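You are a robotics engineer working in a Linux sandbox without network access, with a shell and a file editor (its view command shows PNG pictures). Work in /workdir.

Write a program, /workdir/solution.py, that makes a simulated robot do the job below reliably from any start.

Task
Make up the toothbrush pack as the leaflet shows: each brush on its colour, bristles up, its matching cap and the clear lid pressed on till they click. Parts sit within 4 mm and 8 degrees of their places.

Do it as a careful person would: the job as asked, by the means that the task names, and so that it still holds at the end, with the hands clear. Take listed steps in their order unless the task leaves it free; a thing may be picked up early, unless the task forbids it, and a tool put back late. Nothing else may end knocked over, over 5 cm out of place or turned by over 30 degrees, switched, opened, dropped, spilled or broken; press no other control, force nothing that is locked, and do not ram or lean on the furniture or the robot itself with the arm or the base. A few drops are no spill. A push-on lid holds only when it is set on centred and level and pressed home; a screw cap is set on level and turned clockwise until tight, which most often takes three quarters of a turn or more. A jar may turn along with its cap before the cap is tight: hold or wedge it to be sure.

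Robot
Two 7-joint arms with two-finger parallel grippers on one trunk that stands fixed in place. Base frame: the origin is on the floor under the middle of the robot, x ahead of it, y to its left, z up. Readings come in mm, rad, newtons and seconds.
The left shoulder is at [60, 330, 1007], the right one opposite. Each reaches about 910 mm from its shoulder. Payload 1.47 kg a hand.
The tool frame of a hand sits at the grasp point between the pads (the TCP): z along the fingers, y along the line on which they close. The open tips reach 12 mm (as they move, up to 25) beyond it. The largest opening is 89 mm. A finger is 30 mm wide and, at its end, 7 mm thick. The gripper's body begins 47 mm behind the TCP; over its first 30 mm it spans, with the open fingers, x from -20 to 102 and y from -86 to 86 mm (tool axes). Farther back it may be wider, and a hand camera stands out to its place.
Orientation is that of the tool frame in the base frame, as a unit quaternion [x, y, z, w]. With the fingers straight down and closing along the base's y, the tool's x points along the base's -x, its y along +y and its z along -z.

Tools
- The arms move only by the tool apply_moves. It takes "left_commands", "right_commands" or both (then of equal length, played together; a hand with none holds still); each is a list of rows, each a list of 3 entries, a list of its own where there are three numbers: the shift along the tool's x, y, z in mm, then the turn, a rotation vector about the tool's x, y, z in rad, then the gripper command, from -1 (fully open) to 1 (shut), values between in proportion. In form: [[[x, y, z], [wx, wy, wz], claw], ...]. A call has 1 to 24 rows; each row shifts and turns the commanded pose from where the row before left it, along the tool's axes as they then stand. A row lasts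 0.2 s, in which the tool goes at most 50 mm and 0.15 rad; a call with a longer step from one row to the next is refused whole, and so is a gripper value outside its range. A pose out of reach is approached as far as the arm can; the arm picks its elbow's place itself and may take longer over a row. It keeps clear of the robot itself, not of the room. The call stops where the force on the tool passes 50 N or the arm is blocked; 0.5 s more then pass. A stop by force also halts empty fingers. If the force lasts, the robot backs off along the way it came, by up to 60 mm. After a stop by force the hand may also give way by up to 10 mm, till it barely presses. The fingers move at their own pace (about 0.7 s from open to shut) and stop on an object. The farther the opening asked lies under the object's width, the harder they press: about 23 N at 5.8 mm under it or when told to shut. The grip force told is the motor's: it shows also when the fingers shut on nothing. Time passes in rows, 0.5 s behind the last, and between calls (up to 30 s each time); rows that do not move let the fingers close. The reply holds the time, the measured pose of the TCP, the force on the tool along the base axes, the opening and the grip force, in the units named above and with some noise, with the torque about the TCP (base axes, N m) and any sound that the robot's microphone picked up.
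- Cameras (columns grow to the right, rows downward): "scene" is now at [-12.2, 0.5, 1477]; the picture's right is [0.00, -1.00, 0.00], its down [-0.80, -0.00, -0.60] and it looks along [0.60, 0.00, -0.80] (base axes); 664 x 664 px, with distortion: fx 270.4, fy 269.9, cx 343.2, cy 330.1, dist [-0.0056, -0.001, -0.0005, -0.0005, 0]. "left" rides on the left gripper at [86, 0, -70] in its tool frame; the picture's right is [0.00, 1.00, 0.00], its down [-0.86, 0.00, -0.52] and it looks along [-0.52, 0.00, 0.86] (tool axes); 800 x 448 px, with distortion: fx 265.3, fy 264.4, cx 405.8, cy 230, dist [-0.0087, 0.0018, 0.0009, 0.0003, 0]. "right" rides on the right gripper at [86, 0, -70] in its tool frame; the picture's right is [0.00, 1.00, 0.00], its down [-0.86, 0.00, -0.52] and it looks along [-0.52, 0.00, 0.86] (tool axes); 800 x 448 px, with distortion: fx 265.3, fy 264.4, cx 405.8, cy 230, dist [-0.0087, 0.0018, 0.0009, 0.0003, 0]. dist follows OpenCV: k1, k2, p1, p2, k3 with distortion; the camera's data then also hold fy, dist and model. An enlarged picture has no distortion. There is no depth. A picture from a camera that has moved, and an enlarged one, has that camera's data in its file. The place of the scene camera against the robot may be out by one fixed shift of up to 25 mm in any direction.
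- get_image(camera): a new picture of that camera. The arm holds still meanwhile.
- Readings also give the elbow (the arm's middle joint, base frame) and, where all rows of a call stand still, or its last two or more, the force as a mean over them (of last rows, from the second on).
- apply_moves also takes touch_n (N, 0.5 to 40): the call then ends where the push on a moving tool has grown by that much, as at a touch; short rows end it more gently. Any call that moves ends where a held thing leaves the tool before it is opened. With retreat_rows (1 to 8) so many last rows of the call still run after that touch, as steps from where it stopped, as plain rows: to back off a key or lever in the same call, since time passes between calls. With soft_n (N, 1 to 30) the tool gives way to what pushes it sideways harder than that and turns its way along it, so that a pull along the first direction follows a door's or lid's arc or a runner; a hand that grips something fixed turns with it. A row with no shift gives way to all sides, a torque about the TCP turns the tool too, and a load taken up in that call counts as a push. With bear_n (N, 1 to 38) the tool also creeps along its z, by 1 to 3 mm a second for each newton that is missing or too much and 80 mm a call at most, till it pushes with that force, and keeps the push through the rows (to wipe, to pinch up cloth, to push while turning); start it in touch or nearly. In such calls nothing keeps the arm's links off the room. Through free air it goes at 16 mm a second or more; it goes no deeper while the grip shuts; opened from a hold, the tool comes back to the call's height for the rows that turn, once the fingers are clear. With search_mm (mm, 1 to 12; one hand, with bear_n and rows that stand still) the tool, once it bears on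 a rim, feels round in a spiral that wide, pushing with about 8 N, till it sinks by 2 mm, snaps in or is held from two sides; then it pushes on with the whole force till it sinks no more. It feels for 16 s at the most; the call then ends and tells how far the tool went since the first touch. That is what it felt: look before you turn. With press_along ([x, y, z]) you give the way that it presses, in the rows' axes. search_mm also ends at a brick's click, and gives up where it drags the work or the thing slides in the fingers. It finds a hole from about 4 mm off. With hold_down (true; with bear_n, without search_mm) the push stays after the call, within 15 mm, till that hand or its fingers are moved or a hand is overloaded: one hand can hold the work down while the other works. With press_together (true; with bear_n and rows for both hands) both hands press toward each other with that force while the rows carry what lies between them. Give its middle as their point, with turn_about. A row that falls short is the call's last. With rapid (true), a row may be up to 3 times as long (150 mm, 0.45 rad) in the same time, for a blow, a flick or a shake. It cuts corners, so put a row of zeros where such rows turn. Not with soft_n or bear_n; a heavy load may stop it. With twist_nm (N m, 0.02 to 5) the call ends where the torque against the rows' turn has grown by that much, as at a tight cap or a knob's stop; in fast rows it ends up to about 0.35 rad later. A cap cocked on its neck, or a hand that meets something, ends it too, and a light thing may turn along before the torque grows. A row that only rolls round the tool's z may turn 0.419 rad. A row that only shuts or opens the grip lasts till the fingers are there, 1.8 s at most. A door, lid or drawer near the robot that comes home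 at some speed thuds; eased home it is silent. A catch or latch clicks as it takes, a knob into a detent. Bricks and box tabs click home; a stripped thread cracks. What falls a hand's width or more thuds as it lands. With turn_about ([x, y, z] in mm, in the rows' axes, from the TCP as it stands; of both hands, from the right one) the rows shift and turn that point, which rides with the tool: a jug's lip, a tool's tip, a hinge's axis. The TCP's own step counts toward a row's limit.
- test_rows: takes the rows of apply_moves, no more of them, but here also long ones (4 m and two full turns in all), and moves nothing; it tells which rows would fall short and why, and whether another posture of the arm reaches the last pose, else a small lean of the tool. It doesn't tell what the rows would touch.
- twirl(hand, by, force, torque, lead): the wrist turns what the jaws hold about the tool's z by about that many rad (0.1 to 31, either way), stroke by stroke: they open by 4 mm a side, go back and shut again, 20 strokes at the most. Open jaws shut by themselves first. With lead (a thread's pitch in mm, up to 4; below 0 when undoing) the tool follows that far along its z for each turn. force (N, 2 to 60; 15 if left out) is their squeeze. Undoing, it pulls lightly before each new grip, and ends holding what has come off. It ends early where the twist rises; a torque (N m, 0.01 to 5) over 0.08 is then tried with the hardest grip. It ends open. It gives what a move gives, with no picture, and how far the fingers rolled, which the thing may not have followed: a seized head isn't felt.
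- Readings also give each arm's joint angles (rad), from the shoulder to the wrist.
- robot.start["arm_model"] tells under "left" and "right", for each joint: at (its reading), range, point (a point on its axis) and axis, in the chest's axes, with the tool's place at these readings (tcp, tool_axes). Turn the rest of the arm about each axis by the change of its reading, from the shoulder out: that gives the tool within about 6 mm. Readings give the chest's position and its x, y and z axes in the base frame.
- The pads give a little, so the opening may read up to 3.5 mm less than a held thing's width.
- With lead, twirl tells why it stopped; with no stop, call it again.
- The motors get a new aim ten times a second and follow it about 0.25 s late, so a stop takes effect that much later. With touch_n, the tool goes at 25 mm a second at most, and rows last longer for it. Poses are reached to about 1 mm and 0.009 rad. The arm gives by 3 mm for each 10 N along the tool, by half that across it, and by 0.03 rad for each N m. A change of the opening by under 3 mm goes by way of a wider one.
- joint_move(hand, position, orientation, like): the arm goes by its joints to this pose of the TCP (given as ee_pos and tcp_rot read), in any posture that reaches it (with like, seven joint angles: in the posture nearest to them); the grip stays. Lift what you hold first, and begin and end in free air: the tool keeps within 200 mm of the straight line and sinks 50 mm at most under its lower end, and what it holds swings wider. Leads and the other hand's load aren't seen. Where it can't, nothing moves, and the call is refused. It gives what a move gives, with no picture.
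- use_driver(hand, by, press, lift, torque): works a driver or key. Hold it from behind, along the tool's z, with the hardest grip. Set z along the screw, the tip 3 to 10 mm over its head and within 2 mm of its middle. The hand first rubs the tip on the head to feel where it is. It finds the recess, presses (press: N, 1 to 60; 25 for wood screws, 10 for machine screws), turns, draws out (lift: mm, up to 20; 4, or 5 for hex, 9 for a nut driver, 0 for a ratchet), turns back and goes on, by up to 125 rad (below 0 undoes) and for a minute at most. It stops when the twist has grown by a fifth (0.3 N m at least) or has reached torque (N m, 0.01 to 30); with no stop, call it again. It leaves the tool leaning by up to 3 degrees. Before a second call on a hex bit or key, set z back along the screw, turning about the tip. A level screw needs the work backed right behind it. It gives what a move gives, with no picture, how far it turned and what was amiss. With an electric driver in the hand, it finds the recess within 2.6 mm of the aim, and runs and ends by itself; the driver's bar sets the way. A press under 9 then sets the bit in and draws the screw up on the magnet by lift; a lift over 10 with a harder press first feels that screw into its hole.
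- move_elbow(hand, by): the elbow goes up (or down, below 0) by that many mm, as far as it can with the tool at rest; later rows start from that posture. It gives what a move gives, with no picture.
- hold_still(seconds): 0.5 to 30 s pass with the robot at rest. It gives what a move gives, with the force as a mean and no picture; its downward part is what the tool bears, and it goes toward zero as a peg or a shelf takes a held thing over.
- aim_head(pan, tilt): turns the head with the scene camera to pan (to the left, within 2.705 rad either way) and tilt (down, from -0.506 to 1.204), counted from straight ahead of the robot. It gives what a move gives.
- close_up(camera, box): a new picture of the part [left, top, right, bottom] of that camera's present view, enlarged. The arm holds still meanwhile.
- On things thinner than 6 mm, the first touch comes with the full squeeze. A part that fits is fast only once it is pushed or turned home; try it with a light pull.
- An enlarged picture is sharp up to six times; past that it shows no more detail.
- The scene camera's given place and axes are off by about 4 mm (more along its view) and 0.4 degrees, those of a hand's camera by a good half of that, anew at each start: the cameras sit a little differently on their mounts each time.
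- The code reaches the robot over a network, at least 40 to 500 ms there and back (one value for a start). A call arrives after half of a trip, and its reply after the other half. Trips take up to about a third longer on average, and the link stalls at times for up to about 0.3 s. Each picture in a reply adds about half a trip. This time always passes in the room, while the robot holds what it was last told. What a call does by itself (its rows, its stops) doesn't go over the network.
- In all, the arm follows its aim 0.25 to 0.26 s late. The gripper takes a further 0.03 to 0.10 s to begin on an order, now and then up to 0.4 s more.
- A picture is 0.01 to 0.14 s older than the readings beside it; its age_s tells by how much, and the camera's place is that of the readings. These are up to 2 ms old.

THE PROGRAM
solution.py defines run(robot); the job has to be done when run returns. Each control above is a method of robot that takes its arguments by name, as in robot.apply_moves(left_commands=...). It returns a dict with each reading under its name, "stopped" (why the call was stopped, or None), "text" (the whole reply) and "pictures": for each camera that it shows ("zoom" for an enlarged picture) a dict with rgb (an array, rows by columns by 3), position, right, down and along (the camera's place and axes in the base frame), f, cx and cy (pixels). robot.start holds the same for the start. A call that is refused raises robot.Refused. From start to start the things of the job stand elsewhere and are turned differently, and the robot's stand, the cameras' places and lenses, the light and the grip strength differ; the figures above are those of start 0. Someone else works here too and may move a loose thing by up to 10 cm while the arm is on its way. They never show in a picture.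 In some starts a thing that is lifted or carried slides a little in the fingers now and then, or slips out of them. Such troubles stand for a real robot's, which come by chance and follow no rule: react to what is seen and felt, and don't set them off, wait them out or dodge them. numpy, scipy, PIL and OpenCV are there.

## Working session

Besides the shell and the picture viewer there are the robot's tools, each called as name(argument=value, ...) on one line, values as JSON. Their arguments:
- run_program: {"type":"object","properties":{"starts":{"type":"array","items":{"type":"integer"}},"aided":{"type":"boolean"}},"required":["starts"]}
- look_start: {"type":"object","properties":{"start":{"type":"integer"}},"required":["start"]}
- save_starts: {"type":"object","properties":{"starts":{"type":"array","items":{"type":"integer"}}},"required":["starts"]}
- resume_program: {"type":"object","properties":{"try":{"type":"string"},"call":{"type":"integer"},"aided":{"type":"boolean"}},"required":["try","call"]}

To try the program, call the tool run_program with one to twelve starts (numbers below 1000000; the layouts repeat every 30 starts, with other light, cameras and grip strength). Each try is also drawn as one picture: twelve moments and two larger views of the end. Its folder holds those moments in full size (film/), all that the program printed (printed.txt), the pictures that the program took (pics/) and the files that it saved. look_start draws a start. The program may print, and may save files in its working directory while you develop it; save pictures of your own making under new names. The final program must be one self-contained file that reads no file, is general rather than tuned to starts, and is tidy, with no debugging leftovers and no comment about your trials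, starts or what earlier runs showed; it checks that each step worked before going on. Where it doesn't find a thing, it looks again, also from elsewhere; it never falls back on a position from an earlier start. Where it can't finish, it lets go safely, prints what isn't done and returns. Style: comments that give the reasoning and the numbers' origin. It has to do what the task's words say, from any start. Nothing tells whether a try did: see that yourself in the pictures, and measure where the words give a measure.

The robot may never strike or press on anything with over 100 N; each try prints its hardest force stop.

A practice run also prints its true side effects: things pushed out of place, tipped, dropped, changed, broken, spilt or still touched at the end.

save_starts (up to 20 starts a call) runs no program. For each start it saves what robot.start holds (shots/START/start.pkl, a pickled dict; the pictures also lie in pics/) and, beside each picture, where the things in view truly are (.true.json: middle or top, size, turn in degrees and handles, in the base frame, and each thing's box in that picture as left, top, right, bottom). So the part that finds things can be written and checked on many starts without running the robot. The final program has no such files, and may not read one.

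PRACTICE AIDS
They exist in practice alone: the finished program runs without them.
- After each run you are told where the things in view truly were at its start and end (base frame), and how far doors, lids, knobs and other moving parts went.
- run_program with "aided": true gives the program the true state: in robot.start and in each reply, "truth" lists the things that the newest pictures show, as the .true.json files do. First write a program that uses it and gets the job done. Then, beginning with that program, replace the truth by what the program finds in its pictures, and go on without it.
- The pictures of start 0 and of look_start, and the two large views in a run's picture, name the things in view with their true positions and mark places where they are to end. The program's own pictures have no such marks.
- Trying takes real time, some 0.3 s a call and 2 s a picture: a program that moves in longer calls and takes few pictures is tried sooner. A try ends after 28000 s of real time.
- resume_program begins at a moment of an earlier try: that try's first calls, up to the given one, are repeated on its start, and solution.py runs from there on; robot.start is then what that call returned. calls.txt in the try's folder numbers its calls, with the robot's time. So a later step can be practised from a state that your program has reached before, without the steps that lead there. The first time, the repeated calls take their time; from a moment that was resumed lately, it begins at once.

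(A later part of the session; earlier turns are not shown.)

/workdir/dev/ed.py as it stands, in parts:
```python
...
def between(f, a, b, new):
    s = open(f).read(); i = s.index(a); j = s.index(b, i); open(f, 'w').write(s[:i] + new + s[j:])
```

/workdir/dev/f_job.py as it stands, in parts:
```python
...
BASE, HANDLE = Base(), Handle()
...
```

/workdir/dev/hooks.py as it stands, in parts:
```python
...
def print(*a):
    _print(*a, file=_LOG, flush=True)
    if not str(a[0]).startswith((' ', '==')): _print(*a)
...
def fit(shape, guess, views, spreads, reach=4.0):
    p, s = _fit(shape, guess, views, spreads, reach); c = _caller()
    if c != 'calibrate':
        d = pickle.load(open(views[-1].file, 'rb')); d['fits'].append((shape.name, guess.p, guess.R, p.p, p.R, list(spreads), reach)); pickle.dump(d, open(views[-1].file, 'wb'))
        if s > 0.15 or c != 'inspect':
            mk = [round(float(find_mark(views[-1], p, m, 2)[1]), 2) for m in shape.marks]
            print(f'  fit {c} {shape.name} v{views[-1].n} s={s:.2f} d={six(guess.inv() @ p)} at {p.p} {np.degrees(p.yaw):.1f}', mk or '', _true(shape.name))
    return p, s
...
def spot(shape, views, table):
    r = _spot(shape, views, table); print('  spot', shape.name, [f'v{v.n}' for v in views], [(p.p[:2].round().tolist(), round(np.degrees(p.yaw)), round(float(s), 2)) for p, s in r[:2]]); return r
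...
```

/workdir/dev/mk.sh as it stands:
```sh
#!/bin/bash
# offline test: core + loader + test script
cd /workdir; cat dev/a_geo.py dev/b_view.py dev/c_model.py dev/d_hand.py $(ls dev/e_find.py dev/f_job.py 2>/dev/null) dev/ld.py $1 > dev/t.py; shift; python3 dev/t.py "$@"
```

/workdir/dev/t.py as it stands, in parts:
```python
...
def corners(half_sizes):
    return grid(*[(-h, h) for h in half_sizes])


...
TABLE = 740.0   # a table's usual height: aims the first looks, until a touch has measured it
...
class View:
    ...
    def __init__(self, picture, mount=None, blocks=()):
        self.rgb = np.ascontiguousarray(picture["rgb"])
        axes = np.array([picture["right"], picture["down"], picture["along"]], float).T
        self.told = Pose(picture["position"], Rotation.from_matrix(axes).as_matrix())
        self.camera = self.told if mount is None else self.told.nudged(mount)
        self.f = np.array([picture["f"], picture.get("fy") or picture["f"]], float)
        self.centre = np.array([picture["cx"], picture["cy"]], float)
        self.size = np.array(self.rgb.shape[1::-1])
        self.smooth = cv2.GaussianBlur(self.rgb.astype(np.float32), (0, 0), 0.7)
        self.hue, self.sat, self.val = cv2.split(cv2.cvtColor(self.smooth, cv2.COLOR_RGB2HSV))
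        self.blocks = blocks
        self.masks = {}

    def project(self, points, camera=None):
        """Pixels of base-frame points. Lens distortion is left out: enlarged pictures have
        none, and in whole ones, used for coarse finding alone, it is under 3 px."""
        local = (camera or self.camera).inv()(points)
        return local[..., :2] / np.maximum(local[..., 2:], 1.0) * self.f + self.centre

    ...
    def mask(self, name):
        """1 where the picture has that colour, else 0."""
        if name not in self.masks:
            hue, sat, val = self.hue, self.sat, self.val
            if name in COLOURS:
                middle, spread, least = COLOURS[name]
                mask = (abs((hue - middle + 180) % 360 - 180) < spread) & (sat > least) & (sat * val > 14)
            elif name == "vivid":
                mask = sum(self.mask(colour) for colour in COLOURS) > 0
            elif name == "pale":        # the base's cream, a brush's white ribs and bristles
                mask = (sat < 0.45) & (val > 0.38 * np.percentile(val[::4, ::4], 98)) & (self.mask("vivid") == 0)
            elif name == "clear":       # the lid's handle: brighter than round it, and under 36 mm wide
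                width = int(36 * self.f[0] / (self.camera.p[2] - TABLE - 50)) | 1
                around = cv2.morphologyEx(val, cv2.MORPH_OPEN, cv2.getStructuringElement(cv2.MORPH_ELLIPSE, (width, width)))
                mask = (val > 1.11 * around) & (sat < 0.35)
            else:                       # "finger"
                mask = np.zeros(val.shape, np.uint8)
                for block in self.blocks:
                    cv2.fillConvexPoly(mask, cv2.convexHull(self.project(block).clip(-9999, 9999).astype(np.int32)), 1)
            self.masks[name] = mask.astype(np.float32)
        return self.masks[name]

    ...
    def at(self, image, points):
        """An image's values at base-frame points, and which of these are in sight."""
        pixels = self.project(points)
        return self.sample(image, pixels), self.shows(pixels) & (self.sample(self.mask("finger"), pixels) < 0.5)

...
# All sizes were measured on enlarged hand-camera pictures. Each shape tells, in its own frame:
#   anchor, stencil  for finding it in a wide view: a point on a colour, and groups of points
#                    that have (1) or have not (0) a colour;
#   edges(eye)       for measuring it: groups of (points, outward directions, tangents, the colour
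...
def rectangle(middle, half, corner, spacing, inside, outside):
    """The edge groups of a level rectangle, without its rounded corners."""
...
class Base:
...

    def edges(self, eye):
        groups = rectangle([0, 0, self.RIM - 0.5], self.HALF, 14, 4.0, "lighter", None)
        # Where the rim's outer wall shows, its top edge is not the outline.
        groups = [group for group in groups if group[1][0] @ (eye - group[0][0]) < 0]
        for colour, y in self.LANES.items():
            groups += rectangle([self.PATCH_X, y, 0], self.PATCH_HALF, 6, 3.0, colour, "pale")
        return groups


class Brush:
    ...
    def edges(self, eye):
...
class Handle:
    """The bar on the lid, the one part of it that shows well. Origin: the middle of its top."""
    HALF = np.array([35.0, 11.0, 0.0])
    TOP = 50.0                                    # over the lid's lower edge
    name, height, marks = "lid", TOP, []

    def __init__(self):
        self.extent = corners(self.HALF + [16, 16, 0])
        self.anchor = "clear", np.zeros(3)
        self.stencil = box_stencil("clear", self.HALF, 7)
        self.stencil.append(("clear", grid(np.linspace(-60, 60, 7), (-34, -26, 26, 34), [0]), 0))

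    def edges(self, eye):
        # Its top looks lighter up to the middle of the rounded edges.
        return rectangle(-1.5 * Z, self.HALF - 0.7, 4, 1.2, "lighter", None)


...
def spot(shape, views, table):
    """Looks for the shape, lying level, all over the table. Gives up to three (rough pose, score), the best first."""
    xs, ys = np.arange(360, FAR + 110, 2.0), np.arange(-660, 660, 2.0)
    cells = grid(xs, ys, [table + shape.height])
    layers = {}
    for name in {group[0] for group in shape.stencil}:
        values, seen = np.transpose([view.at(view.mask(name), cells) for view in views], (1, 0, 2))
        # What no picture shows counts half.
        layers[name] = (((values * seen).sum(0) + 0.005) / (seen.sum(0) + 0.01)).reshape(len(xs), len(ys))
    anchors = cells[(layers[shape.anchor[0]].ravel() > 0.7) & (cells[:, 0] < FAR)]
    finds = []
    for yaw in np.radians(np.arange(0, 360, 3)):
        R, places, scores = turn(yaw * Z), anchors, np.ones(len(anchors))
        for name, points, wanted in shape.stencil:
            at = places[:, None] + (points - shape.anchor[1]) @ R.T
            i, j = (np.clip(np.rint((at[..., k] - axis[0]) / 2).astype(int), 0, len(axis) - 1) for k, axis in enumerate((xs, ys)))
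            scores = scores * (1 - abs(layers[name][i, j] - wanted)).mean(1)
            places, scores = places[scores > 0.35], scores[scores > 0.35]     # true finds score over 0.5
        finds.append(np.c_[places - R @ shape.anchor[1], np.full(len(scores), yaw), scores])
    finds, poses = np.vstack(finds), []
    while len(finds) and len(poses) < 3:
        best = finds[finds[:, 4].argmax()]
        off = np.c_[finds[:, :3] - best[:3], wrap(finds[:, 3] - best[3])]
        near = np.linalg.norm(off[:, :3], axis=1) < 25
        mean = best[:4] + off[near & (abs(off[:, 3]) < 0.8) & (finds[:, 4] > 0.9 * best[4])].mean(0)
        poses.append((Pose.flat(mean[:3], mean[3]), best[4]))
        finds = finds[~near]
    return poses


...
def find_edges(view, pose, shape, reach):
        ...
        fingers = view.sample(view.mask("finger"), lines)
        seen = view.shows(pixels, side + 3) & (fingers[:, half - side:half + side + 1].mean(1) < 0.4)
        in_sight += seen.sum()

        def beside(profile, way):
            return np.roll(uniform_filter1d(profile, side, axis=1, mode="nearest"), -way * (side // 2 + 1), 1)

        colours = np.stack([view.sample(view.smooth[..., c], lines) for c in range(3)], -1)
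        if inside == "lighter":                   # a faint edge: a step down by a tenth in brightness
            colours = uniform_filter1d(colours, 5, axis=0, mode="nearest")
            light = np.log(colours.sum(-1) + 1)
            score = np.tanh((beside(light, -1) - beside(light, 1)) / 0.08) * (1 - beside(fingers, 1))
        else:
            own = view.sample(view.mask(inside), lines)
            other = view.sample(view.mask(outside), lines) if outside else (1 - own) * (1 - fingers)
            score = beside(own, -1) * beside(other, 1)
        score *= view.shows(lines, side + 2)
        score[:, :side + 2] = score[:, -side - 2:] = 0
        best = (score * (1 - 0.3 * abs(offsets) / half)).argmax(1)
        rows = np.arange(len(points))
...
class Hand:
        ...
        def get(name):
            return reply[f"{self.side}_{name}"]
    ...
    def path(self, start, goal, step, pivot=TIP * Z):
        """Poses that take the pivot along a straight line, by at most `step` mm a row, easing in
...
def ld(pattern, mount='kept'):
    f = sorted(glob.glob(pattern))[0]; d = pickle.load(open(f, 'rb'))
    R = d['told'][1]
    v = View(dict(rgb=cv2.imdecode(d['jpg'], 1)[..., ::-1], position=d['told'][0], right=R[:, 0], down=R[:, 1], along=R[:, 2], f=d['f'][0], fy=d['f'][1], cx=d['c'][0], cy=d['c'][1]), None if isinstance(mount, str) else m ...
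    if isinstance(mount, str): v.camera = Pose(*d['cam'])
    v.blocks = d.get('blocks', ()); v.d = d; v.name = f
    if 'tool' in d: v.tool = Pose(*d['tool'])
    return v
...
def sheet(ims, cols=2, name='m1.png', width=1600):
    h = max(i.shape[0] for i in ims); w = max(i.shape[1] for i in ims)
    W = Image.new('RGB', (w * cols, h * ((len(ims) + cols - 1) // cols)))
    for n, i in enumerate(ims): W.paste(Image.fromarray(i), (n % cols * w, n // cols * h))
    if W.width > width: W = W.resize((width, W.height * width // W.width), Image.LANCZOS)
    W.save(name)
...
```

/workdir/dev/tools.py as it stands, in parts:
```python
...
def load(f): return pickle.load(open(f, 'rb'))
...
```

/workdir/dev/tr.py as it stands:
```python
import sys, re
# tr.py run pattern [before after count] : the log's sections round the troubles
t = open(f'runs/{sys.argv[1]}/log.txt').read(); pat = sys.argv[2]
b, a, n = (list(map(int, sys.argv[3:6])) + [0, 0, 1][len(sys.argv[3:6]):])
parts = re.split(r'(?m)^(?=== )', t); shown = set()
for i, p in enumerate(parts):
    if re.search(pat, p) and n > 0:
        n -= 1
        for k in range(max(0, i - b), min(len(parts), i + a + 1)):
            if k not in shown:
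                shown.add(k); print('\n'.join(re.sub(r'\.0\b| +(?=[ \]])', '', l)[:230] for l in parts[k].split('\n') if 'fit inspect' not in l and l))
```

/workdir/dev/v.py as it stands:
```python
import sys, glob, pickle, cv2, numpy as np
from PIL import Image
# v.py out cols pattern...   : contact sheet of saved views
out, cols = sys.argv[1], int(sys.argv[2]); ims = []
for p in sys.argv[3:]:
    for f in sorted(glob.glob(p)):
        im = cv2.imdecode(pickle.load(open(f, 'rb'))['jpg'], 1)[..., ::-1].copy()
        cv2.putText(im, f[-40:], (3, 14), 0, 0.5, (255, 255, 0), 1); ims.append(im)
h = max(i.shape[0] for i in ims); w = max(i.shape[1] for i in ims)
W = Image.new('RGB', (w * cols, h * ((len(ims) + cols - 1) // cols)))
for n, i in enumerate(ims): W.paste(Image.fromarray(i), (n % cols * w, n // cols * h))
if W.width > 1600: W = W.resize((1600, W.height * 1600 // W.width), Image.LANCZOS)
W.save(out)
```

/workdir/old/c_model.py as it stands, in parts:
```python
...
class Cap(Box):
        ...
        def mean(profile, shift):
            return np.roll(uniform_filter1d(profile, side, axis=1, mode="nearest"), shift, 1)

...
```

View /workdir/m1.png

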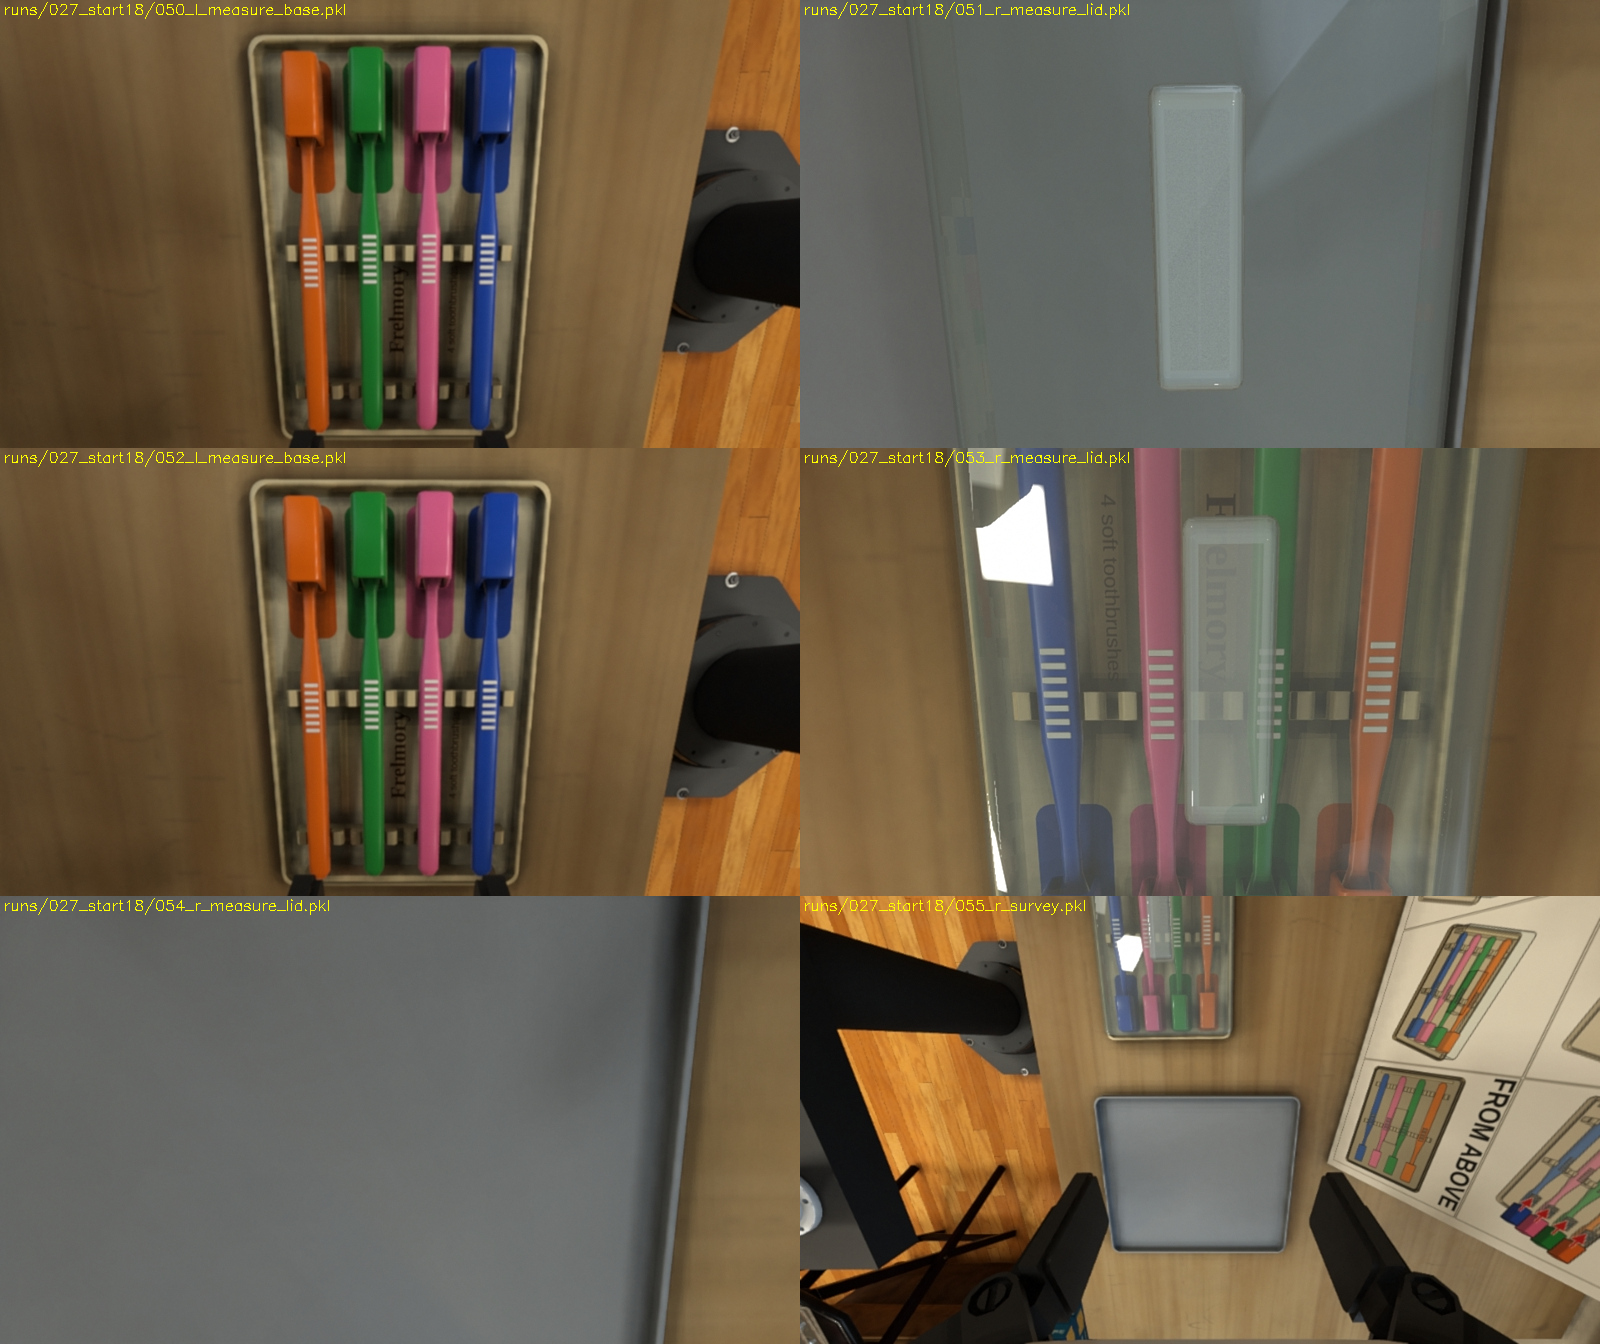

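```bash
cd /workdir && sed -n '236,262p' runs/027_start18/calls.txt | cut -c1-150; python3 - <<'E'
import pickle,glob
for f in ['052','053']:
    d=pickle.load(open(glob.glob(f'runs/027_start18/{f}_*')[0],'rb'))
    for t in d['truth']:
        if 'lid' in t['name'] or 'base' in t['name']: print(f,{k:v for k,v in t.items() if k not in('box',)})
E
python3 dev/tr.py 027_start17 'press_lid' 1 0 3 | cut -c1-200 | head -50
```

```text
236 505.2 s apply_moves
237 507.1 s apply_moves
238 510.9 s apply_moves
239 511.8 s joint_move
240 517.2 s apply_moves
241 520.9 s apply_moves
242 521.0 s close_up
243 526.6 s apply_moves
244 528.0 s joint_move
245 534.4 s apply_moves
246 534.6 s close_up
247 536.9 s apply_moves
248 539.3 s apply_moves
249 540.5 s apply_moves
250 542.6 s apply_moves
251 546.4 s apply_moves
252 546.5 s close_up
253 552.4 s apply_moves
254 553.2 s joint_move
255 558.7 s apply_moves
256 560.3 s apply_moves
257 563.0 s apply_moves
258 564.3 s apply_moves
259 565.6 s apply_moves
260 567.0 s apply_moves
261 568.6 s apply_moves
262 569.8 s apply_moves
052 {'name': 'toothbrush pack base', 'centre': [645.0, -4.0, 750.0], 'size': [214.0, 146.0, 21.0], 'yaw': -89.0, 'tilt': 0, 'foot_top_z': [740.0, 761.0]}
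052 {'name': 'pack lid', 'centre': [682.0, -335.0, 816.0], 'size': [207.0, 139.0, 50.0], 'yaw': 0.0, 'tilt': 0, 'foot_top_z': [791.0, 841.0]}
053 {'name': 'toothbrush pack base', 'centre': [649.0, -2.0, 750.0], 'size': [214.0, 146.0, 21.0], 'yaw': -89.0, 'tilt': 0, 'foot_top_z': [740.0, 761.0]}
053 {'name': 'pack lid', 'centre': [652.0, -3.0, 772.0], 'size': [207.0, 139.0, 50.0], 'yaw': 91.0, 'tilt': 3, 'foot_top_z': [744.0, 801.0]}
== fit_lid [] c251 t=619.1
 spot lid ['v2'] [([737, -387], -179, 0.97), ([667, -49], 28, 0.56)]
 fit measure_lid lid v51 s=0.92 d=[-3.5 3.5 1.1 -0. 0. -0.9] at [ 733.4 -383.8 790.9] 0.3 [([733, -384, 769], 0, 0)]
 touch pick c257 short=0.5 err=[ 0.1 0.1 -0.5 0.1 -0.2 -0.1] gap=44.5 F=[0.4, 0.6, -0.1]
 fit measure_base base v52 s=0.67 d=[ 0.1 -0.1 0. 0. 0. 0.] at [644.7 -60. 743.8] -90 [([644, -60, 750], -90, 0)]
 move fit_lid c265 err=[ 0.2 -0.1 1. -0.1 -0.2 0.1] 
 touch fit_lid c266 short=1.2 err=[-0. 0.3 -1.2 -0.1 0.3 -0.4] gap=22.1 F=[-0.1, 0.1, -0.4]
== press_lid [] c269 t=670.1
 touch press_lid c272 short=0.1 err=[ 0.1 0.9 -0.1 -0.1 -0.4 0.] gap=0.2 F=[-0.1, -0.4, -0.4]
 touch press_lid c273 short=8.5 err=[-0. 0.4 -8.5 -0.1 -0.2 0.1] gap=0.2 F=[-0.2, -0.1, 0.6]
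 touch press_lid c274 short=38.4 err=[ -0.2 1.6 -38.4 -0.5 0. 0.1] gap=0.2 F=[-0.1, 0, 0.5]
 touch press_lid c275 short=38.2 err=[ -0. 1.2 -38.2 -0.5 0. 0.1] gap=0.2 F=[-0.1, -0.1, 1.5]
Trouble: the lid did not click; it stood 3.2 mm high
 move park c277 err=[ 4.3 -1.8 0.1 0. 0. 0.] 
== fit_lid [] c278 t=691
 fit measure_lid lid v53 s=1.00 d=[ 1.6 -1.5 2.6 -0. -0. 0.7] at [646.2 -58.4 796.5] 90.7 [([648, -59, 772], 90, 3)]
 touch pick c282 short=0.1 err=[ 0.4 -0.1 -0.1 -0.2 -0.1 -0.3] gap=44.5 F=[0.4, 0.8, -0.7]
 fit measure_base base v54 s=0.66 d=[-0.7 1.1 -0.1 -0. 0. 0.2] at [645.8 -59.3 743.7] -89.8 [([646, -59, 750], -90, 0)]
 move fit_lid c291 err=[ 0.3 -0.1 -0.2 -0.1 0. 0.] 
 touch fit_lid c292 short=0.3 err=[-0.3 -1.1 -0.3 -0.1 0. 0.] gap=22 F=[1, 0, -0.1]
 touch fit_lid c293 short=3.8 err=[-0.9 -0.6 -3.7 0.3 0.1 0.] gap=22 F=[0.6, 0.1, 0.5]
== press_lid [] c296 t=740
 touch press_lid c299 short=0.8 err=[ 0.8 0.2 -0.8 0. 0. 0.] gap=0 F=[0.4, 0.1, 0.3]
 touch press_lid c300 short=5.6 err=[ 0.8 0.1 -5.6 0. 0. 0.] gap=0 F=[-0.6, 0.4, 0.6]
 ! c301 apply_moves ['heard: snap']
 touch press_lid c301 short=35.4 err=[ 0.8 1.2 -35.4 -0.5 -0. 0.] gap=0 F=[-0.5, 0.8, -0.1]
The pack is made up.
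calls 304 pictures 54 clock 760.1 real 587
```

```bash
cd /workdir && cat > dev/moved.py <<'E'
import pickle,glob,sys,numpy as np
# moved.py runs... : jumps of loose things between consecutive views (aided runs)
for run in sys.argv[1:]:
    last={}
    for f in sorted(glob.glob(run+'/[0-9]*.pkl')):
        for t in pickle.load(open(f,'rb')).get('truth') or []:
            n=t['name']; c=np.array(t['centre'])
            if n in last:
                c0,y0,f0=last[n]; d=c-c0
                if np.hypot(*d[:2])>8 and np.hypot(*d[:2])<130 and abs(d[2])<4 and 'base' not in n and abs(c[1])>140 and abs(c0[1])>140:
                    print(run[5:],n,c0,y0,'->',c,t['yaw'],t['tilt'],f0,f.split('/')[-1][:-4])
            last[n]=(c,t['yaw'],f.split('/')[-1][:3])
E
python3 dev/moved.py runs/01[5-9]_* runs/02[1-7]_* | cut -c1-200 | head -30; python3 dev/v.py m1.png 3 'runs/027_start16/02[3-9]_r*.pkl' 'runs/027_start15/02[3-9]_r*.pkl'; ls runs/027_start16 | sed -n 20,50p | tr '\n' ' '
```

```text
025_start11 pack lid [ 684. -335.  769.] 0.0 -> [ 702. -256.  769.] 0.0 0 059 060_l_measure_base
027_start16 blue brush cap [ 658. -217.  754.] 180.0 -> [ 633. -235.  754.] 179.0 90 032 033_l_measure_base
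027_start19 green brush cap [ 608. -217.  754.] 180.0 -> [ 672. -225.  754.] -170.0 90 042 043_l_measure_base
020_l_measure_brush.pkl 021_l_lay_brush.pkl 022_l_measure_base.pkl 023_l_measure_brush.pkl 024_l_measure_brush.pkl 025_l_lay_brush.pkl 026_l_measure_base.pkl 027_l_measure_brush.pkl 028_l_measure_brush.pkl 029_l_lay_brush.pkl 030_l_measure_base.pkl 031_r_measure_cap.pkl 032_r_measure_cap.pkl 033_l_measure_base.pkl 034_r_measure_cap.pkl 035_r_survey.pkl 036_r_measure_cap.pkl 037_r_measure_cap.pkl 038_l_measure_base.pkl 039_r_measure_cap.pkl 040_r_measure_cap.pkl 041_l_measure_base.pkl 042_r_measure_cap.pkl 043_r_measure_cap.pkl 044_l_measure_base.pkl 045_r_measure_cap.pkl 046_r_measure_cap.pkl calls.txt film film.png log.txt Traceback (most recent call last):
  File "/workdir/dev/v.py", line 9, in <module>
    h = max(i.shape[0] for i in ims); w = max(i.shape[1] for i in ims)
ValueError: max() iterable argument is empty
```

```bash
cd /workdir && python3 dev/v.py m1.png 3 'runs/027_start16/03[1-7]_r*.pkl' 'runs/027_start15/03[1-6]_r*.pkl'; python3 dev/tr.py 027_start15 'Trouble' 0 0 3 | cut -c1-200 | head -40;  python3 dev/tr.py 027_start19 'Trouble' 0 1 1 | cut -c1-200 | head -30
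```

```text
== fit_cap ['green'] c185 t=395.6
 spot green cap ['v2'] [([610, -107], 83, 0.98)]
 fit measure_cap green cap v43 s=0.79 d=[-1.3 0.2 2.3 -0. -0. -0.6] at [ 610. -105.9 755.9] -97.9 [([610, -107, 754], 172, 90)]
 fit measure_cap green cap v44 s=0.85 d=[ 0.3 -0. -1.4 0. -0. 0.1] at [ 610. -106.2 754.4] -97.8 [([610, -107, 754], 172, 90)]
 touch pick c197 short=-2 err=[-0.6 0.6 1.9 0.2 -0.4 -0.1] gap=36.5 F=[0.3, 0, -1.1]
Trouble: the fingers shut to 0.1 mm at the green cap
 move park c201 err=[-1.1 -2.2 7.9 0.3 -0.3 -0.2] [0.012, -0.328, -0.134, 2.37, -0.044, 1.103, 1.501]
 fit measure_base base v45 s=0.82 d=[ 0.3 0.8 -0.1 -0. -0. -0.] at [643. 105.2 743.5] -88.6 [([643, 105, 750], -89, 0)]
== fit_cap ['green'] c205 t=446.6
 spot green cap ['v2'] [([610, -107], 83, 0.98)]
 fit measure_cap green cap v46 s=0.00 d=[0. 0. 0. 0. 0. 0.] at [ 609.7 -107.2 753.6] -97.3 [([654, -130, 754], 124, 90)]
 spot green cap ['v47'] [([654, -130], 34, 0.98), ([657, 9], 11, 0.54)]
 fit measure_cap green cap v48 s=0.91 d=[-1.1 0.7 1.5 -0. -0. 0.8] at [ 655. -129.6 755.1] -145.7 [([654, -130, 754], 124, 90)]
 fit measure_cap green cap v49 s=0.84 d=[ 0.2 -0. -0.6 -0. -0. -0.1] at [ 654.8 -129.7 754.4] -145.7 [([654, -130, 754], 124, 90)]
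 touch pick c221 short=24.4 err=[ 2.4 2.6 -24.2 -0.2 -0.3 0.2] gap=35.7 F=[-0.4, -0.2, 1.9]
Trouble: a finger landed on something at the green cap
 fit measure_base base v50 s=0.81 d=[ 0.7 0.6 -0.4 -0. -0. -0.] at [643.7 104.5 743.2] -88.6 [([644, 105, 750], -89, 0)]
== fit_lid [] c290 t=639.5
 spot lid ['v47'] [([666, -238], 165, 0.71), ([480, -112], -171, 0.69)]
 fit measure_lid lid v61 s=0.97 d=[ 0.9 2.9 2.6 -0. -0. 7.4] at [ 667.6 -235.4 792.2] -7.6 [([667, -235, 769], -8, 0)]
 touch pick c296 short=-0.3 err=[ 0.5 1. 0.3 -0.1 -0.1 -0.] gap=44.3 F=[0.1, 0.1, 0.4]
 fit measure_base base v62 s=0.77 d=[ 0. 0. -0.3 -0. -0. 0.1] at [648.3 105.6 743.3] -88 [([648, 105, 750], -88, 0)]
 ! c303 apply_moves None ['right hand out of reach, approached as far as the arm can: row 21 (row 21: the arm is stretched; short by 8 mm and 0.035 rad)']
Trouble: the right hand was stopped: out of reach
== fit_cap ['green'] c179 t=363.2
 spot green cap ['v2'] [([609, -217], 88, 0.98), ([582, -34], 143, 0.53)]
 fit measure_cap green cap v41 s=0.90 d=[-0.5 -1.2 1.2 -0. -0. 1.8] at [ 607.7 -216.8 755.] -89.8 [([608, -217, 754], 180, 90)]
 fit measure_cap green cap v42 s=0.92 d=[ 0.3 -0. -1.3 0. -0. 0.] at [ 607.7 -217.1 753.7] -89.8 [([608, -217, 754], 180, 90)]
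 touch pick c191 short=0.7 err=[ 0.8 0.4 -0.7 0.1 -0.1 0.2] gap=36.5 F=[0.4, 0.3, -0.3]
Trouble: the fingers shut to 0 mm at the green cap
 move park c195 err=[-2.1 1.9 8.4 0.5 -0. -0.1] [0.059, -0.314, -0.171, 2.358, -0.059, 1.101, 1.487]
 fit measure_base base v43 s=0.82 d=[ 0.8 1.4 -0.1 0. -0. -0.1] at [644.3 -7.8 743.7] -90.4 [([644, -7, 750], -91, 0)]
== fit_cap ['green'] c199 t=412.1
 spot green cap ['v2'] [([609, -217], 88, 0.98), ([582, -34], 143, 0.53)]
 fit measure_cap green cap v44 s=0.00 d=[0. 0. 0. 0. 0. 0.] at [ 608.8 -217.3 753.8] -91.6 [([672, -225, 754], -170, 90)]
 spot green cap ['v45'] [([671, -225], 100, 0.98), ([663, -60], 127, 0.73)]
 fit measure_cap green cap v46 s=0.92 d=[-0.9 0.7 0.7 -0. -0. 0.3] at [ 671.7 -224.4 754.5] -79.8 [([672, -225, 754], -170, 90)]
 fit measure_cap green cap v47 s=0.95 d=[ 0.3 -0. -1. 0. -0. 0.] at [ 671.8 -224.7 753.6] -79.8 [([672, -225, 754], -170, 90)]
 touch pick c215 short=2.3 err=[ 1.8 -0.5 -2.2 -0.1 0. 0.] gap=35.8 F=[0, 0, 0.1]
 fit check_grip green cap v48 s=0.85 d=[-0. 0.6 0.1 -0. -0. 0.2] at [ 659.7 -128.9 769.] -90 [([659, -129, 769], 179, 90)]
 fit fit_cap base v49 s=0.68 d=[0.3 0.6 0.1 0. 0. 0.] at [644.9 -8.1 743.8] -90.4 [([646, -8, 750], -91, 0)]
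 fit fit_cap green brush v49 s=0.50 d=[ 0.6 0.5 -0. 0. 0. -0.] at [660.9 -7.8 757.1] -90.4 [0, 0.88] [([662, -8, 761], 179, 90)]
 touch fit_cap c221 short=5.3 err=[ 0.8 -0.2 -5.3 -0.1 0.1 -0.1] gap=16.3 F=[0.5, 0.6, 0.2]
 move fit_cap c222 err=[-0.1 -0.5 -0.2 0.3 0. 0.5] 
 move fit_cap c223 err=[-0.2 -0.7 -0.1 -0.2 -0. -0.1] 
 touch fit_cap c224 short=0.1 err=[-0.1 1.1 -0.2 -0.1 0. -0.1] gap=16.3 F=[-0.3, 0.3, -1]
 ! c225 apply_moves ['heard: snap']
 touch fit_cap c225 short=4.7 err=[-4.7 1.1 0.2 0.3 0.4 0.1] gap=16.3 F=[0.9, 1.3, -1.1]
 move fit_cap c229 err=[ 2.6 -1.4 5.9 0.3 -0.2 -0.3] 
 fit measure_base base v50 s=0.79 d=[-0. 1.5 -0.1 -0. -0. -0.] at [646.4 -8.1 743.7] -90.4 [([646, -8, 750], -90, 0)]
```

View /workdir/m1.png

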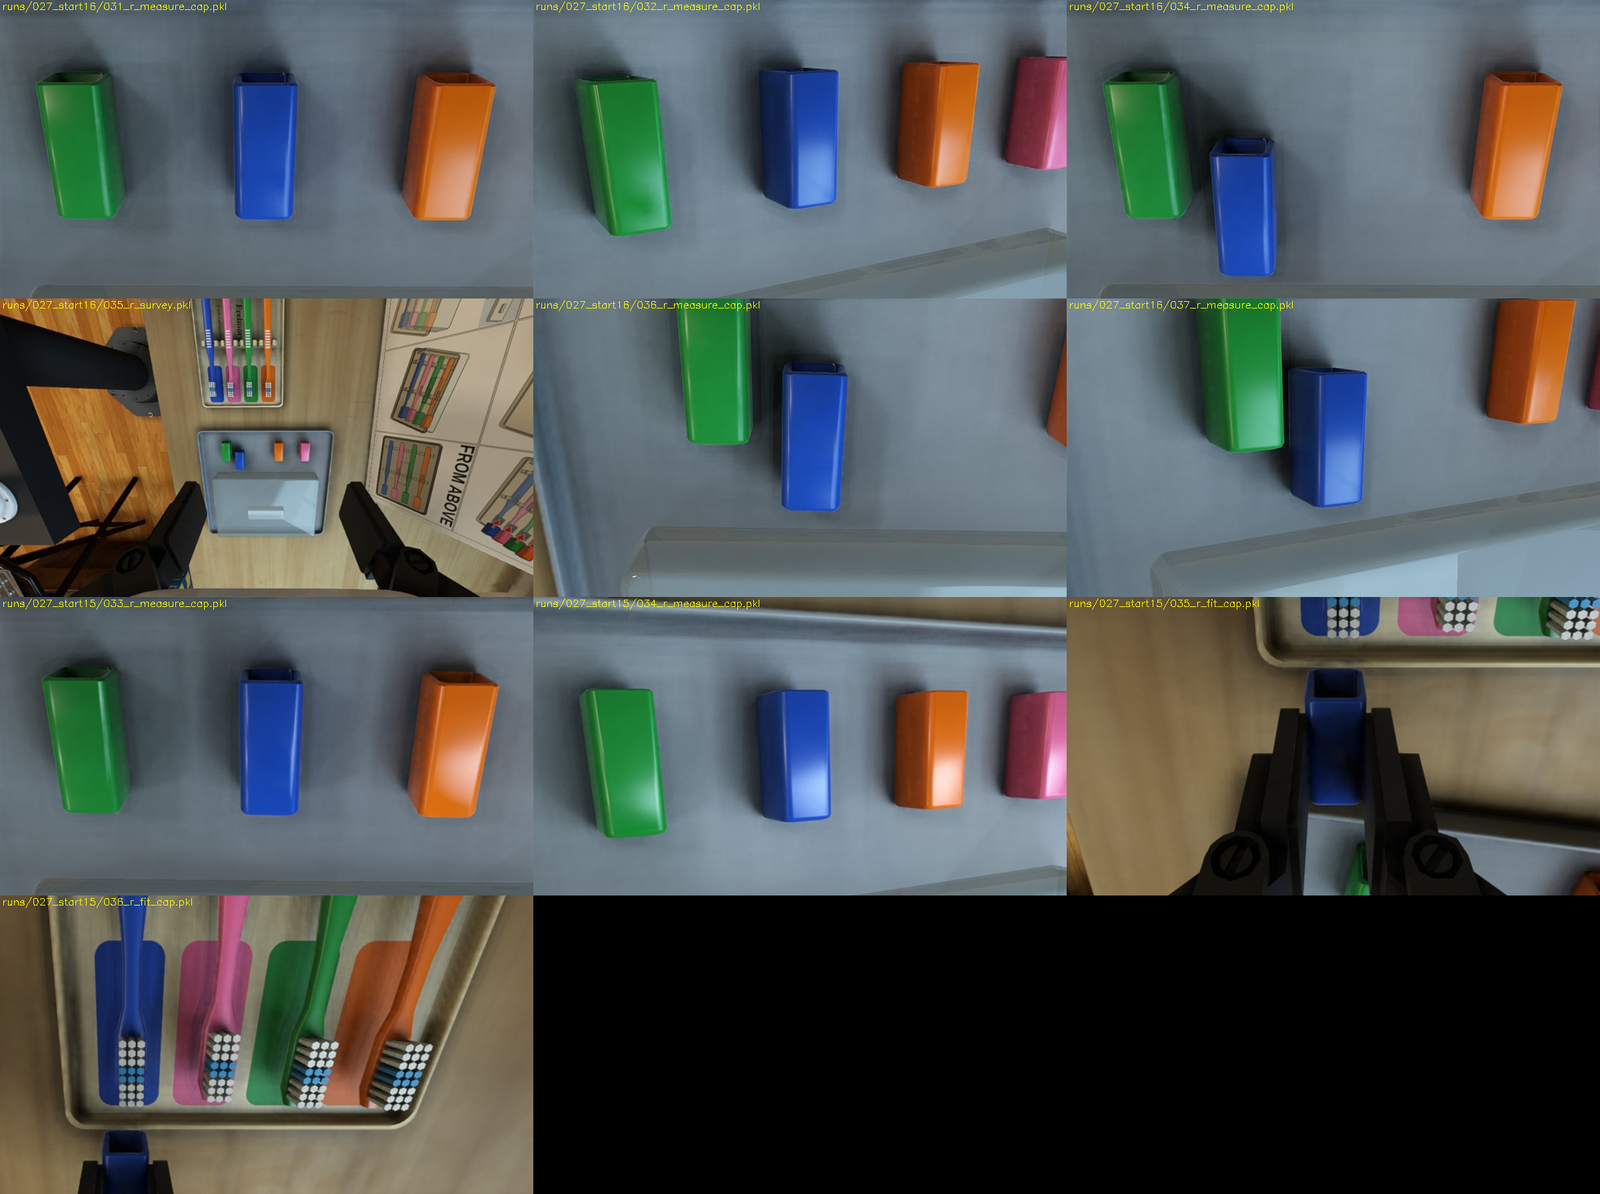

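```bash
cd /workdir && for r in runs/02[0-7]_*; do echo $r $(grep -E 'touch (press_lid|fit_lid)|heard|did not click' $r/log.txt | awk '/fit_lid/{f=1} f' | sed -E 's/ +touch (fit|press)_lid c[0-9]+ short=([-0-9.]+).*/\1:\2/; s/.*snap.*/SNAP/; s/Trouble.*/FAIL/' | tr '\n' ' '); done; grep -h "out of reach\|stretched" runs/02[5-7]_*/log.txt | cut -c1-200
```

```text
runs/020_start10
runs/020_start11
runs/021_start10
runs/022_start10
runs/023_start10
runs/024_start10
runs/025_start11 fit:-0.1 fit:2.5 SNAP press:5.7 press:36.7
runs/025_start12 fit:-0.4 fit:7.3 SNAP press:6.0 press:37.0
runs/025_start13 fit:0.0 fit:5.6 press:8.7 SNAP press:36.1
runs/025_start14 fit:0.9 fit:2.7 press:6.1 SNAP press:35.8
runs/026_start12
runs/027_start15
runs/027_start16
runs/027_start17 fit:1.2 press:0.1 press:8.5 press:38.4 press:38.2 FAIL fit:0.3 fit:3.8 press:0.8 press:5.6 SNAP press:35.4
runs/027_start18 fit:-0.1 fit:14.4 press:0.8 press:7.7 press:38.6 press:38.9 FAIL
runs/027_start19 fit:0.8 fit:8.0 press:0.5 press:8.5 press:38.4 press:38.4 FAIL fit:-0.4 fit:9.9 press:-2.1 press:8.3 SNAP press:35.8
runs/027_start20 fit:0.5 fit:8.2 press:-0.2 press:6.2 SNAP press:35.8
  ! c303 apply_moves None ['right hand out of reach, approached as far as the arm can: row 21 (row 21: the arm is stretched; short by 8.0 mm and 0.035 rad)']
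Trouble: the right hand was stopped: out of reach
  ! c321 apply_moves None ['right hand out of reach, approached as far as the arm can: row 21 (row 21: the arm is stretched; short by 11.0 mm and 0.052 rad)']
Trouble: the right hand was stopped: out of reach
  ! c339 apply_moves None ['right hand out of reach, approached as far as the arm can: row 21 (row 21: the arm is stretched; short by 14.0 mm and 0.07 rad)']
Trouble: the right hand was stopped: out of reach
  ! c246 apply_moves None ['left hand out of reach, approached as far as the arm can: row 10 (row 10: the arm is stretched; short by 2.0 mm and 0.07 rad)']
Trouble: the left hand was stopped: out of reachgrep: runs/020_start10/log.txt: No such file or directory
grep: runs/020_start11/log.txt: No such file or directory
grep: runs/022_start10/log.txt: No such file or directory
grep: runs/023_start10/log.txt: No such file or directory
grep: runs/024_start10/log.txt: No such file or directory
grep: runs/026_start12/log.txt: No such file or directory
```

```bash
cd /workdir && mkdir -p old/c3 && cp dev/[a-f]_*.py dev/hooks.py old/c3/ && cat > /tmp/e.py <<'E'
import sys; sys.path.insert(0,'dev'); from ed import *
# ---- the handle: found and measured by the haze that it adds
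between(V, '            elif name == "clear":', '            else:                       # "finger"', '''            elif name == "clear":       # the lid's handle: whiter than round it, and under 36 mm wide
                width = int(36 * self.f[0] / (self.camera.p[2] - TABLE - 50)) | 1
                around = cv2.morphologyEx(self.white, cv2.MORPH_OPEN, cv2.getStructuringElement(cv2.MORPH_RECT, (width, width)))
                mask = self.white > around + 0.08
            elif name == "white":
                mask = self.white
''')
sub(V, '''        self.blocks = blocks
''', '''        self.white = np.log(self.smooth.min(-1) + 8)      # clear plastic raises this over any colour
        self.blocks = blocks
''')
sub(V, '"""1 where the picture has that colour, else 0."""', '"""1 where the picture has that colour, else 0; for "white", how white it is."""')
sub(M, '''#   anchor, stencil  for finding it in a wide view: a point on a colour, and groups of points
#                    that have (1) or have not (0) a colour;''', '''#   anchor, stencil  for finding it: a point on a colour, and groups of points that have (1) or
#                    have not (0) a colour, or have more of it than a second group of points;''')
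between(M, '''    TOP = 50.0                                    # over the lid's lower edge''', '''    def edges(self, eye):
        # Its top looks lighter''', '''    TOP = 50.0                                    # over the lid's lower edge
    LID_HALF, HEIGHT = np.array([103.5, 69.5]), 16.0      # the lid's roof, and the handle over it
    name, height, marks = "lid", TOP + 4, []

    def __init__(self):
        self.extent = corners(self.HALF + [22, 22, 0])
        self.anchor = "clear", np.zeros(3)
        sides = rectangle(np.zeros(3), self.HALF, 4, 5, None, None)
        self.stencil = [("white", points - 2.5 * outward, points + 2.5 * outward) for points, outward, *_ in sides]

''')
sub(M, '''return rectangle(-1.5 * Z, self.HALF - 0.7, 4, 1.2, "lighter", None)''', '''return rectangle(-1.5 * Z, self.HALF - 0.7, 4, 1.2, "whiter", None)''')
sub(M, '''        if inside == "lighter":                   # a faint edge: a step down by a tenth in brightness
            colours = uniform_filter1d(colours, 5, axis=0, mode="nearest")
            light = np.log(colours.sum(-1) + 1)
''', '''        if inside in ("lighter", "whiter"):       # a faint edge: a step down by a tenth
            colours = uniform_filter1d(colours, 5, axis=0, mode="nearest")
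            light = np.log(colours.sum(-1) + 1 if inside == "lighter" else colours.min(-1) + 8)
''')
sub(M, '''    for name in {group[0] for group in shape.stencil}:''', '''    for name in {group[0] for group in shape.stencil + [shape.anchor]}:''')
sub(M, '''            at = places[:, None] + (points - shape.anchor[1]) @ R.T
            i, j = (np.clip(np.rint((at[..., k] - axis[0]) / 2).astype(int), 0, len(axis) - 1) for k, axis in enumerate((xs, ys)))
            scores = scores * (1 - abs(layers[name][i, j] - wanted)).mean(1)
''', '''            values = read(name, places[:, None] + (points - shape.anchor[1]) @ R.T)
            if np.isscalar(wanted):
                scores = scores * (1 - abs(values - wanted)).mean(1)
            else:                                 # more by a tenth counts in full
                scores = scores * np.clip((values - read(name, places[:, None] + wanted @ R.T)) / 0.1, 0, 1).mean(1)
''')
sub(M, '''    finds = []
    for yaw in np.radians''', '''
    def read(name, at):
        i, j = (np.clip(np.rint((at[..., k] - axis[0]) / 2).astype(int), 0, len(axis) - 1) for k, axis in enumerate((xs, ys)))
        return layers[name][i, j]

    finds = []
    for yaw in np.radians''')
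E
python3 /tmp/e.py && cat > dev/m14.py <<'E'
for pat in sys.argv[1:]:
  for f in sorted(glob.glob(pat)):
    v = ld(f); t0 = time.time()
    tr = [(t['centre'], t['yaw'], t['tilt']) for t in v.d['truth'] or [] if 'lid' in t['name']]
    r = spot(HANDLE, [v], 739.7); out = ''
    if 'measure_lid' in f and r:
        p, s = fit(HANDLE, r[0][0], [v], [10, 10, 5, 0.002, 0.002, 0.2], 3); out = f'FIT {p.p.round(1)} {np.degrees(p.yaw):.1f} s={s:.2f}'
    print(f[5:-4], tr, [(*p.p[:2].round().astype(int).tolist(), round(np.degrees(p.yaw)), round(float(s), 2)) for p, s in r], out, f'{time.time()-t0:.1f}s')
E
bash dev/mk.sh dev/m14.py 'runs/02[57]_*/002_r_survey.pkl' 'runs/027_start18/05[1-9]_r*' 'runs/027_start18/060_r*' 'runs/027_start1[579]/*measure_lid*' 'runs/025*/*measure_lid*' | cut -c1-190
```

```text
025_start11/002_r_survey [([683.0, -334.0, 769.0], 0.0, 0)] [(682, -332, 0, 1.0), (672, -22, 83, 0.66), (596, -205, 92, 0.5)]  2.2s
025_start12/002_r_survey [([683.0, -284.0, 769.0], 0.0, 0)] [(682, -283, 0, 1.0), (714, -24, 100, 0.67), (652, -18, 2, 0.64)]  2.1s
025_start13/002_r_survey [([683.0, -284.0, 769.0], 0.0, 0)] [(681, -280, 0, 1.0), (593, -166, 102, 0.66), (589, -9, 20, 0.58)]  1.9s
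025_start14/002_r_survey [([733.0, -284.0, 769.0], 0.0, 0)] [(632, 0, 0, 0.67), (697, -134, 0, 0.62), (739, -135, 0, 0.58)]  1.9s
027_start15/002_r_survey [([667.0, -234.0, 769.0], -8.0, 0)] [(397, -355, 12, 0.82), (859, -23, 89, 0.7), (426, -194, 93, 0.53)]  1.8s
027_start16/002_r_survey [([683.0, -334.0, 769.0], 0.0, 0)] [(684, -330, -2, 0.92), (702, -178, 0, 0.85), (658, -177, 0, 0.59)]  2.2s
027_start17/002_r_survey [([733.0, -384.0, 769.0], 0.0, 0)] [(505, -35, 172, 0.71), (734, -383, 1, 0.71), (480, -21, 90, 0.63)]  2.2s
027_start18/002_r_survey [([683.0, -334.0, 769.0], 0.0, 0)] [(685, -333, 0, 1.0), (722, -92, 69, 0.6), (598, -210, 102, 0.59)]  2.3s
027_start19/002_r_survey [([683.0, -334.0, 769.0], 0.0, 0)] [(684, -332, 0, 1.0), (704, -178, 0, 0.66), (658, -178, 0, 0.63)]  2.2s
027_start20/002_r_survey [([683.0, -284.0, 769.0], 0.0, 0)] [(684, -283, -1, 0.87), (702, -136, 0, 0.65), (396, -366, 15, 0.54)]  2.3s
027_start18/051_r_measure_lid [([683.0, -334.0, 769.0], 0.0, 0)] [(683, -335, 0, 1.0)] FIT [ 683.2 -334.8  791.6] 0.2 s=1.00 0.3s
027_start18/053_r_measure_lid [([652.0, -3.0, 772.0], 91.0, 3)] [(653, -4, 91, 1.0), (626, 34, 6, 0.46)] FIT [651.2  -3.  797.5] 90.7 s=1.00 0.5s
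027_start18/054_r_measure_lid [([652.0, -3.0, 772.0], 91.0, 3)] []  0.2s
027_start18/055_r_survey [([652.0, -3.0, 772.0], 91.0, 3)] [(388, -310, 57, 0.51), (471, -115, 158, 0.49), (443, -115, 1, 0.44)]  1.9s
027_start18/056_r_survey [([652.0, -3.0, 772.0], 91.0, 3)] [(412, -534, 1, 0.89), (483, -282, 132, 0.66), (854, -249, 84, 0.52)]  2.0s
027_start18/057_r_measure_lid [([652.0, -3.0, 772.0], 91.0, 3)] [(448, -328, 90, 0.46), (458, -249, 90, 0.45)] FIT [ 444.4 -330.   794.4] 90.2 s=0.53 0.7s
027_start18/058_r_survey [([652.0, -3.0, 772.0], 91.0, 3)] [(652, -3, 90, 0.92), (414, -86, 93, 0.59), (476, 98, 170, 0.49)]  2.2s
027_start18/059_r_survey [([652.0, -3.0, 772.0], 91.0, 3)] [(411, -90, -9, 0.76), (408, -178, 162, 0.58), (471, -520, 100, 0.45)]  2.1s
027_start18/060_r_survey [([652.0, -3.0, 772.0], 91.0, 3)] [(440, -443, 12, 0.89), (380, -376, 102, 0.64), (468, -287, 93, 0.46)]  1.7s
027_start15/061_r_measure_lid [([667.0, -235.0, 769.0], -8.0, 0)] [(668, -236, 174, 0.85)] FIT [ 667.6 -235.4  792.2] 172.4 s=0.97 0.3s
027_start15/063_r_measure_lid [([667.0, -234.0, 769.0], -8.0, 0)] [(668, -234, 174, 0.76)] FIT [ 667.5 -234.1  791.9] 172.9 s=0.98 0.3s
027_start15/065_r_measure_lid [([667.0, -235.0, 769.0], -8.0, 0)] [(668, -236, 174, 0.69)] FIT [ 667.2 -235.3  791.9] 172.9 s=0.96 0.3s
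027_start17/051_r_measure_lid [([733.0, -384.0, 769.0], 0.0, 0)] [(733, -384, 1, 1.0)] FIT [ 733.3 -383.8  791.5] 0.3 s=1.00 0.3s
027_start17/053_r_measure_lid [([648.0, -59.0, 772.0], 90.0, 3)] [(647, -59, 92, 0.95), (574, -100, 3, 0.36)] FIT [646.2 -58.4 796.5] 90.7 s=0.97 0.5s
027_start19/056_r_measure_lid [([683.0, -334.0, 769.0], 0.0, 0)] [(683, -335, 0, 1.0)] FIT [ 683.  -334.7  792.4] 0.3 s=1.00 0.3s
027_start19/058_r_measure_lid [([653.0, -7.0, 772.0], 90.0, 3)] [(653, -7, 91, 1.0)] FIT [651.9  -6.9 795.8] 89.9 s=0.97 0.5s
025_start11/052_r_measure_lid [([683.0, -334.0, 769.0], 0.0, 0)] [(467, -26, 178, 0.4), (456, -118, -93, 0.39)] FIT [466.  -27.8 795.2] 171.7 s=0.31 0.5s
025_start11/054_r_measure_lid [([683.0, -334.0, 769.0], 0.0, 0)] [(486, -26, 177, 0.55), (460, -23, 179, 0.44), (458, -114, 90, 0.39)] FIT [481.2 -23.9 790.1] 174.4 s=0.29 0.5s
025_start11/056_r_measure_lid [([683.0, -334.0, 769.0], 0.0, 0)] [(683, -333, 0, 1.0)] FIT [ 683.3 -333.7  792. ] 0.0 s=1.00 0.3s
025_start11/059_r_measure_lid [([684.0, -335.0, 769.0], 0.0, 0)] [(685, -335, 0, 1.0)] FIT [ 684.4 -334.6  792. ] -0.4 s=0.99 0.2s
025_start11/063_r_measure_lid [([702.0, -256.0, 769.0], 0.0, 0)] [(702, -257, -1, 1.0)] FIT [ 704.  -257.9  798. ] -0.2 s=1.00 0.2s
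025_start11/064_r_measure_lid [([702.0, -256.0, 769.0], 0.0, 0)] [(450, -326, 90, 0.57), (462, -350, 3, 0.38)] FIT [ 448.1 -324.1  799.8] 90.0 s=0.52 0.5s
025_start11/066_r_measure_lid [([702.0, -256.0, 769.0], 0.0, 0)] [(703, -255, 0, 1.0), (694, -173, 175, 0.44)] FIT [ 702.4 -255.2  792. ] -0.1 s=1.00 0.4s
025_start12/051_r_measure_lid [([683.0, -284.0, 769.0], 0.0, 0)] [(683, -285, 0, 1.0)] FIT [ 682.7 -284.7  791.4] 0.0 s=1.00 0.4s
025_start13/056_r_measure_lid [([683.0, -284.0, 769.0], 0.0, 0)] [(683, -284, 1, 1.0)] FIT [ 682.9 -284.   791.2] 0.4 s=0.92 0.5s
025_start14/060_r_measure_lid [([733.0, -284.0, 769.0], 0.0, 0)] [(733, -284, 1, 0.98)] FIT [ 733.  -284.1  791.8] 0.2 s=0.98 0.5s
```

```bash
cd /workdir && cat > dev/m15.py <<'E'
ims=[]
for f in ['025_start14/002*','027_start15/002*','027_start17/002*','027_start20/002*','025_start11/053*','027_start15/061*']:
    v = ld('runs/'+f)
    t = [t for t in v.d['truth'] if 'lid' in t['name']][0]
    c = v.project(np.array([*t['centre'][:2], 794.])).astype(int); h = 70 if '002' in f or '053' in f else 220
    y0,x0=max(0,c[1]-h),max(0,c[0]-h)
    im = cv2.resize(v.rgb[y0:c[1]+h, x0:c[0]+h], (400,400), interpolation=cv2.INTER_CUBIC); ims.append(im)
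sheet(ims,3)
E
bash dev/mk.sh dev/m15.py
```

```text
(no output)
```

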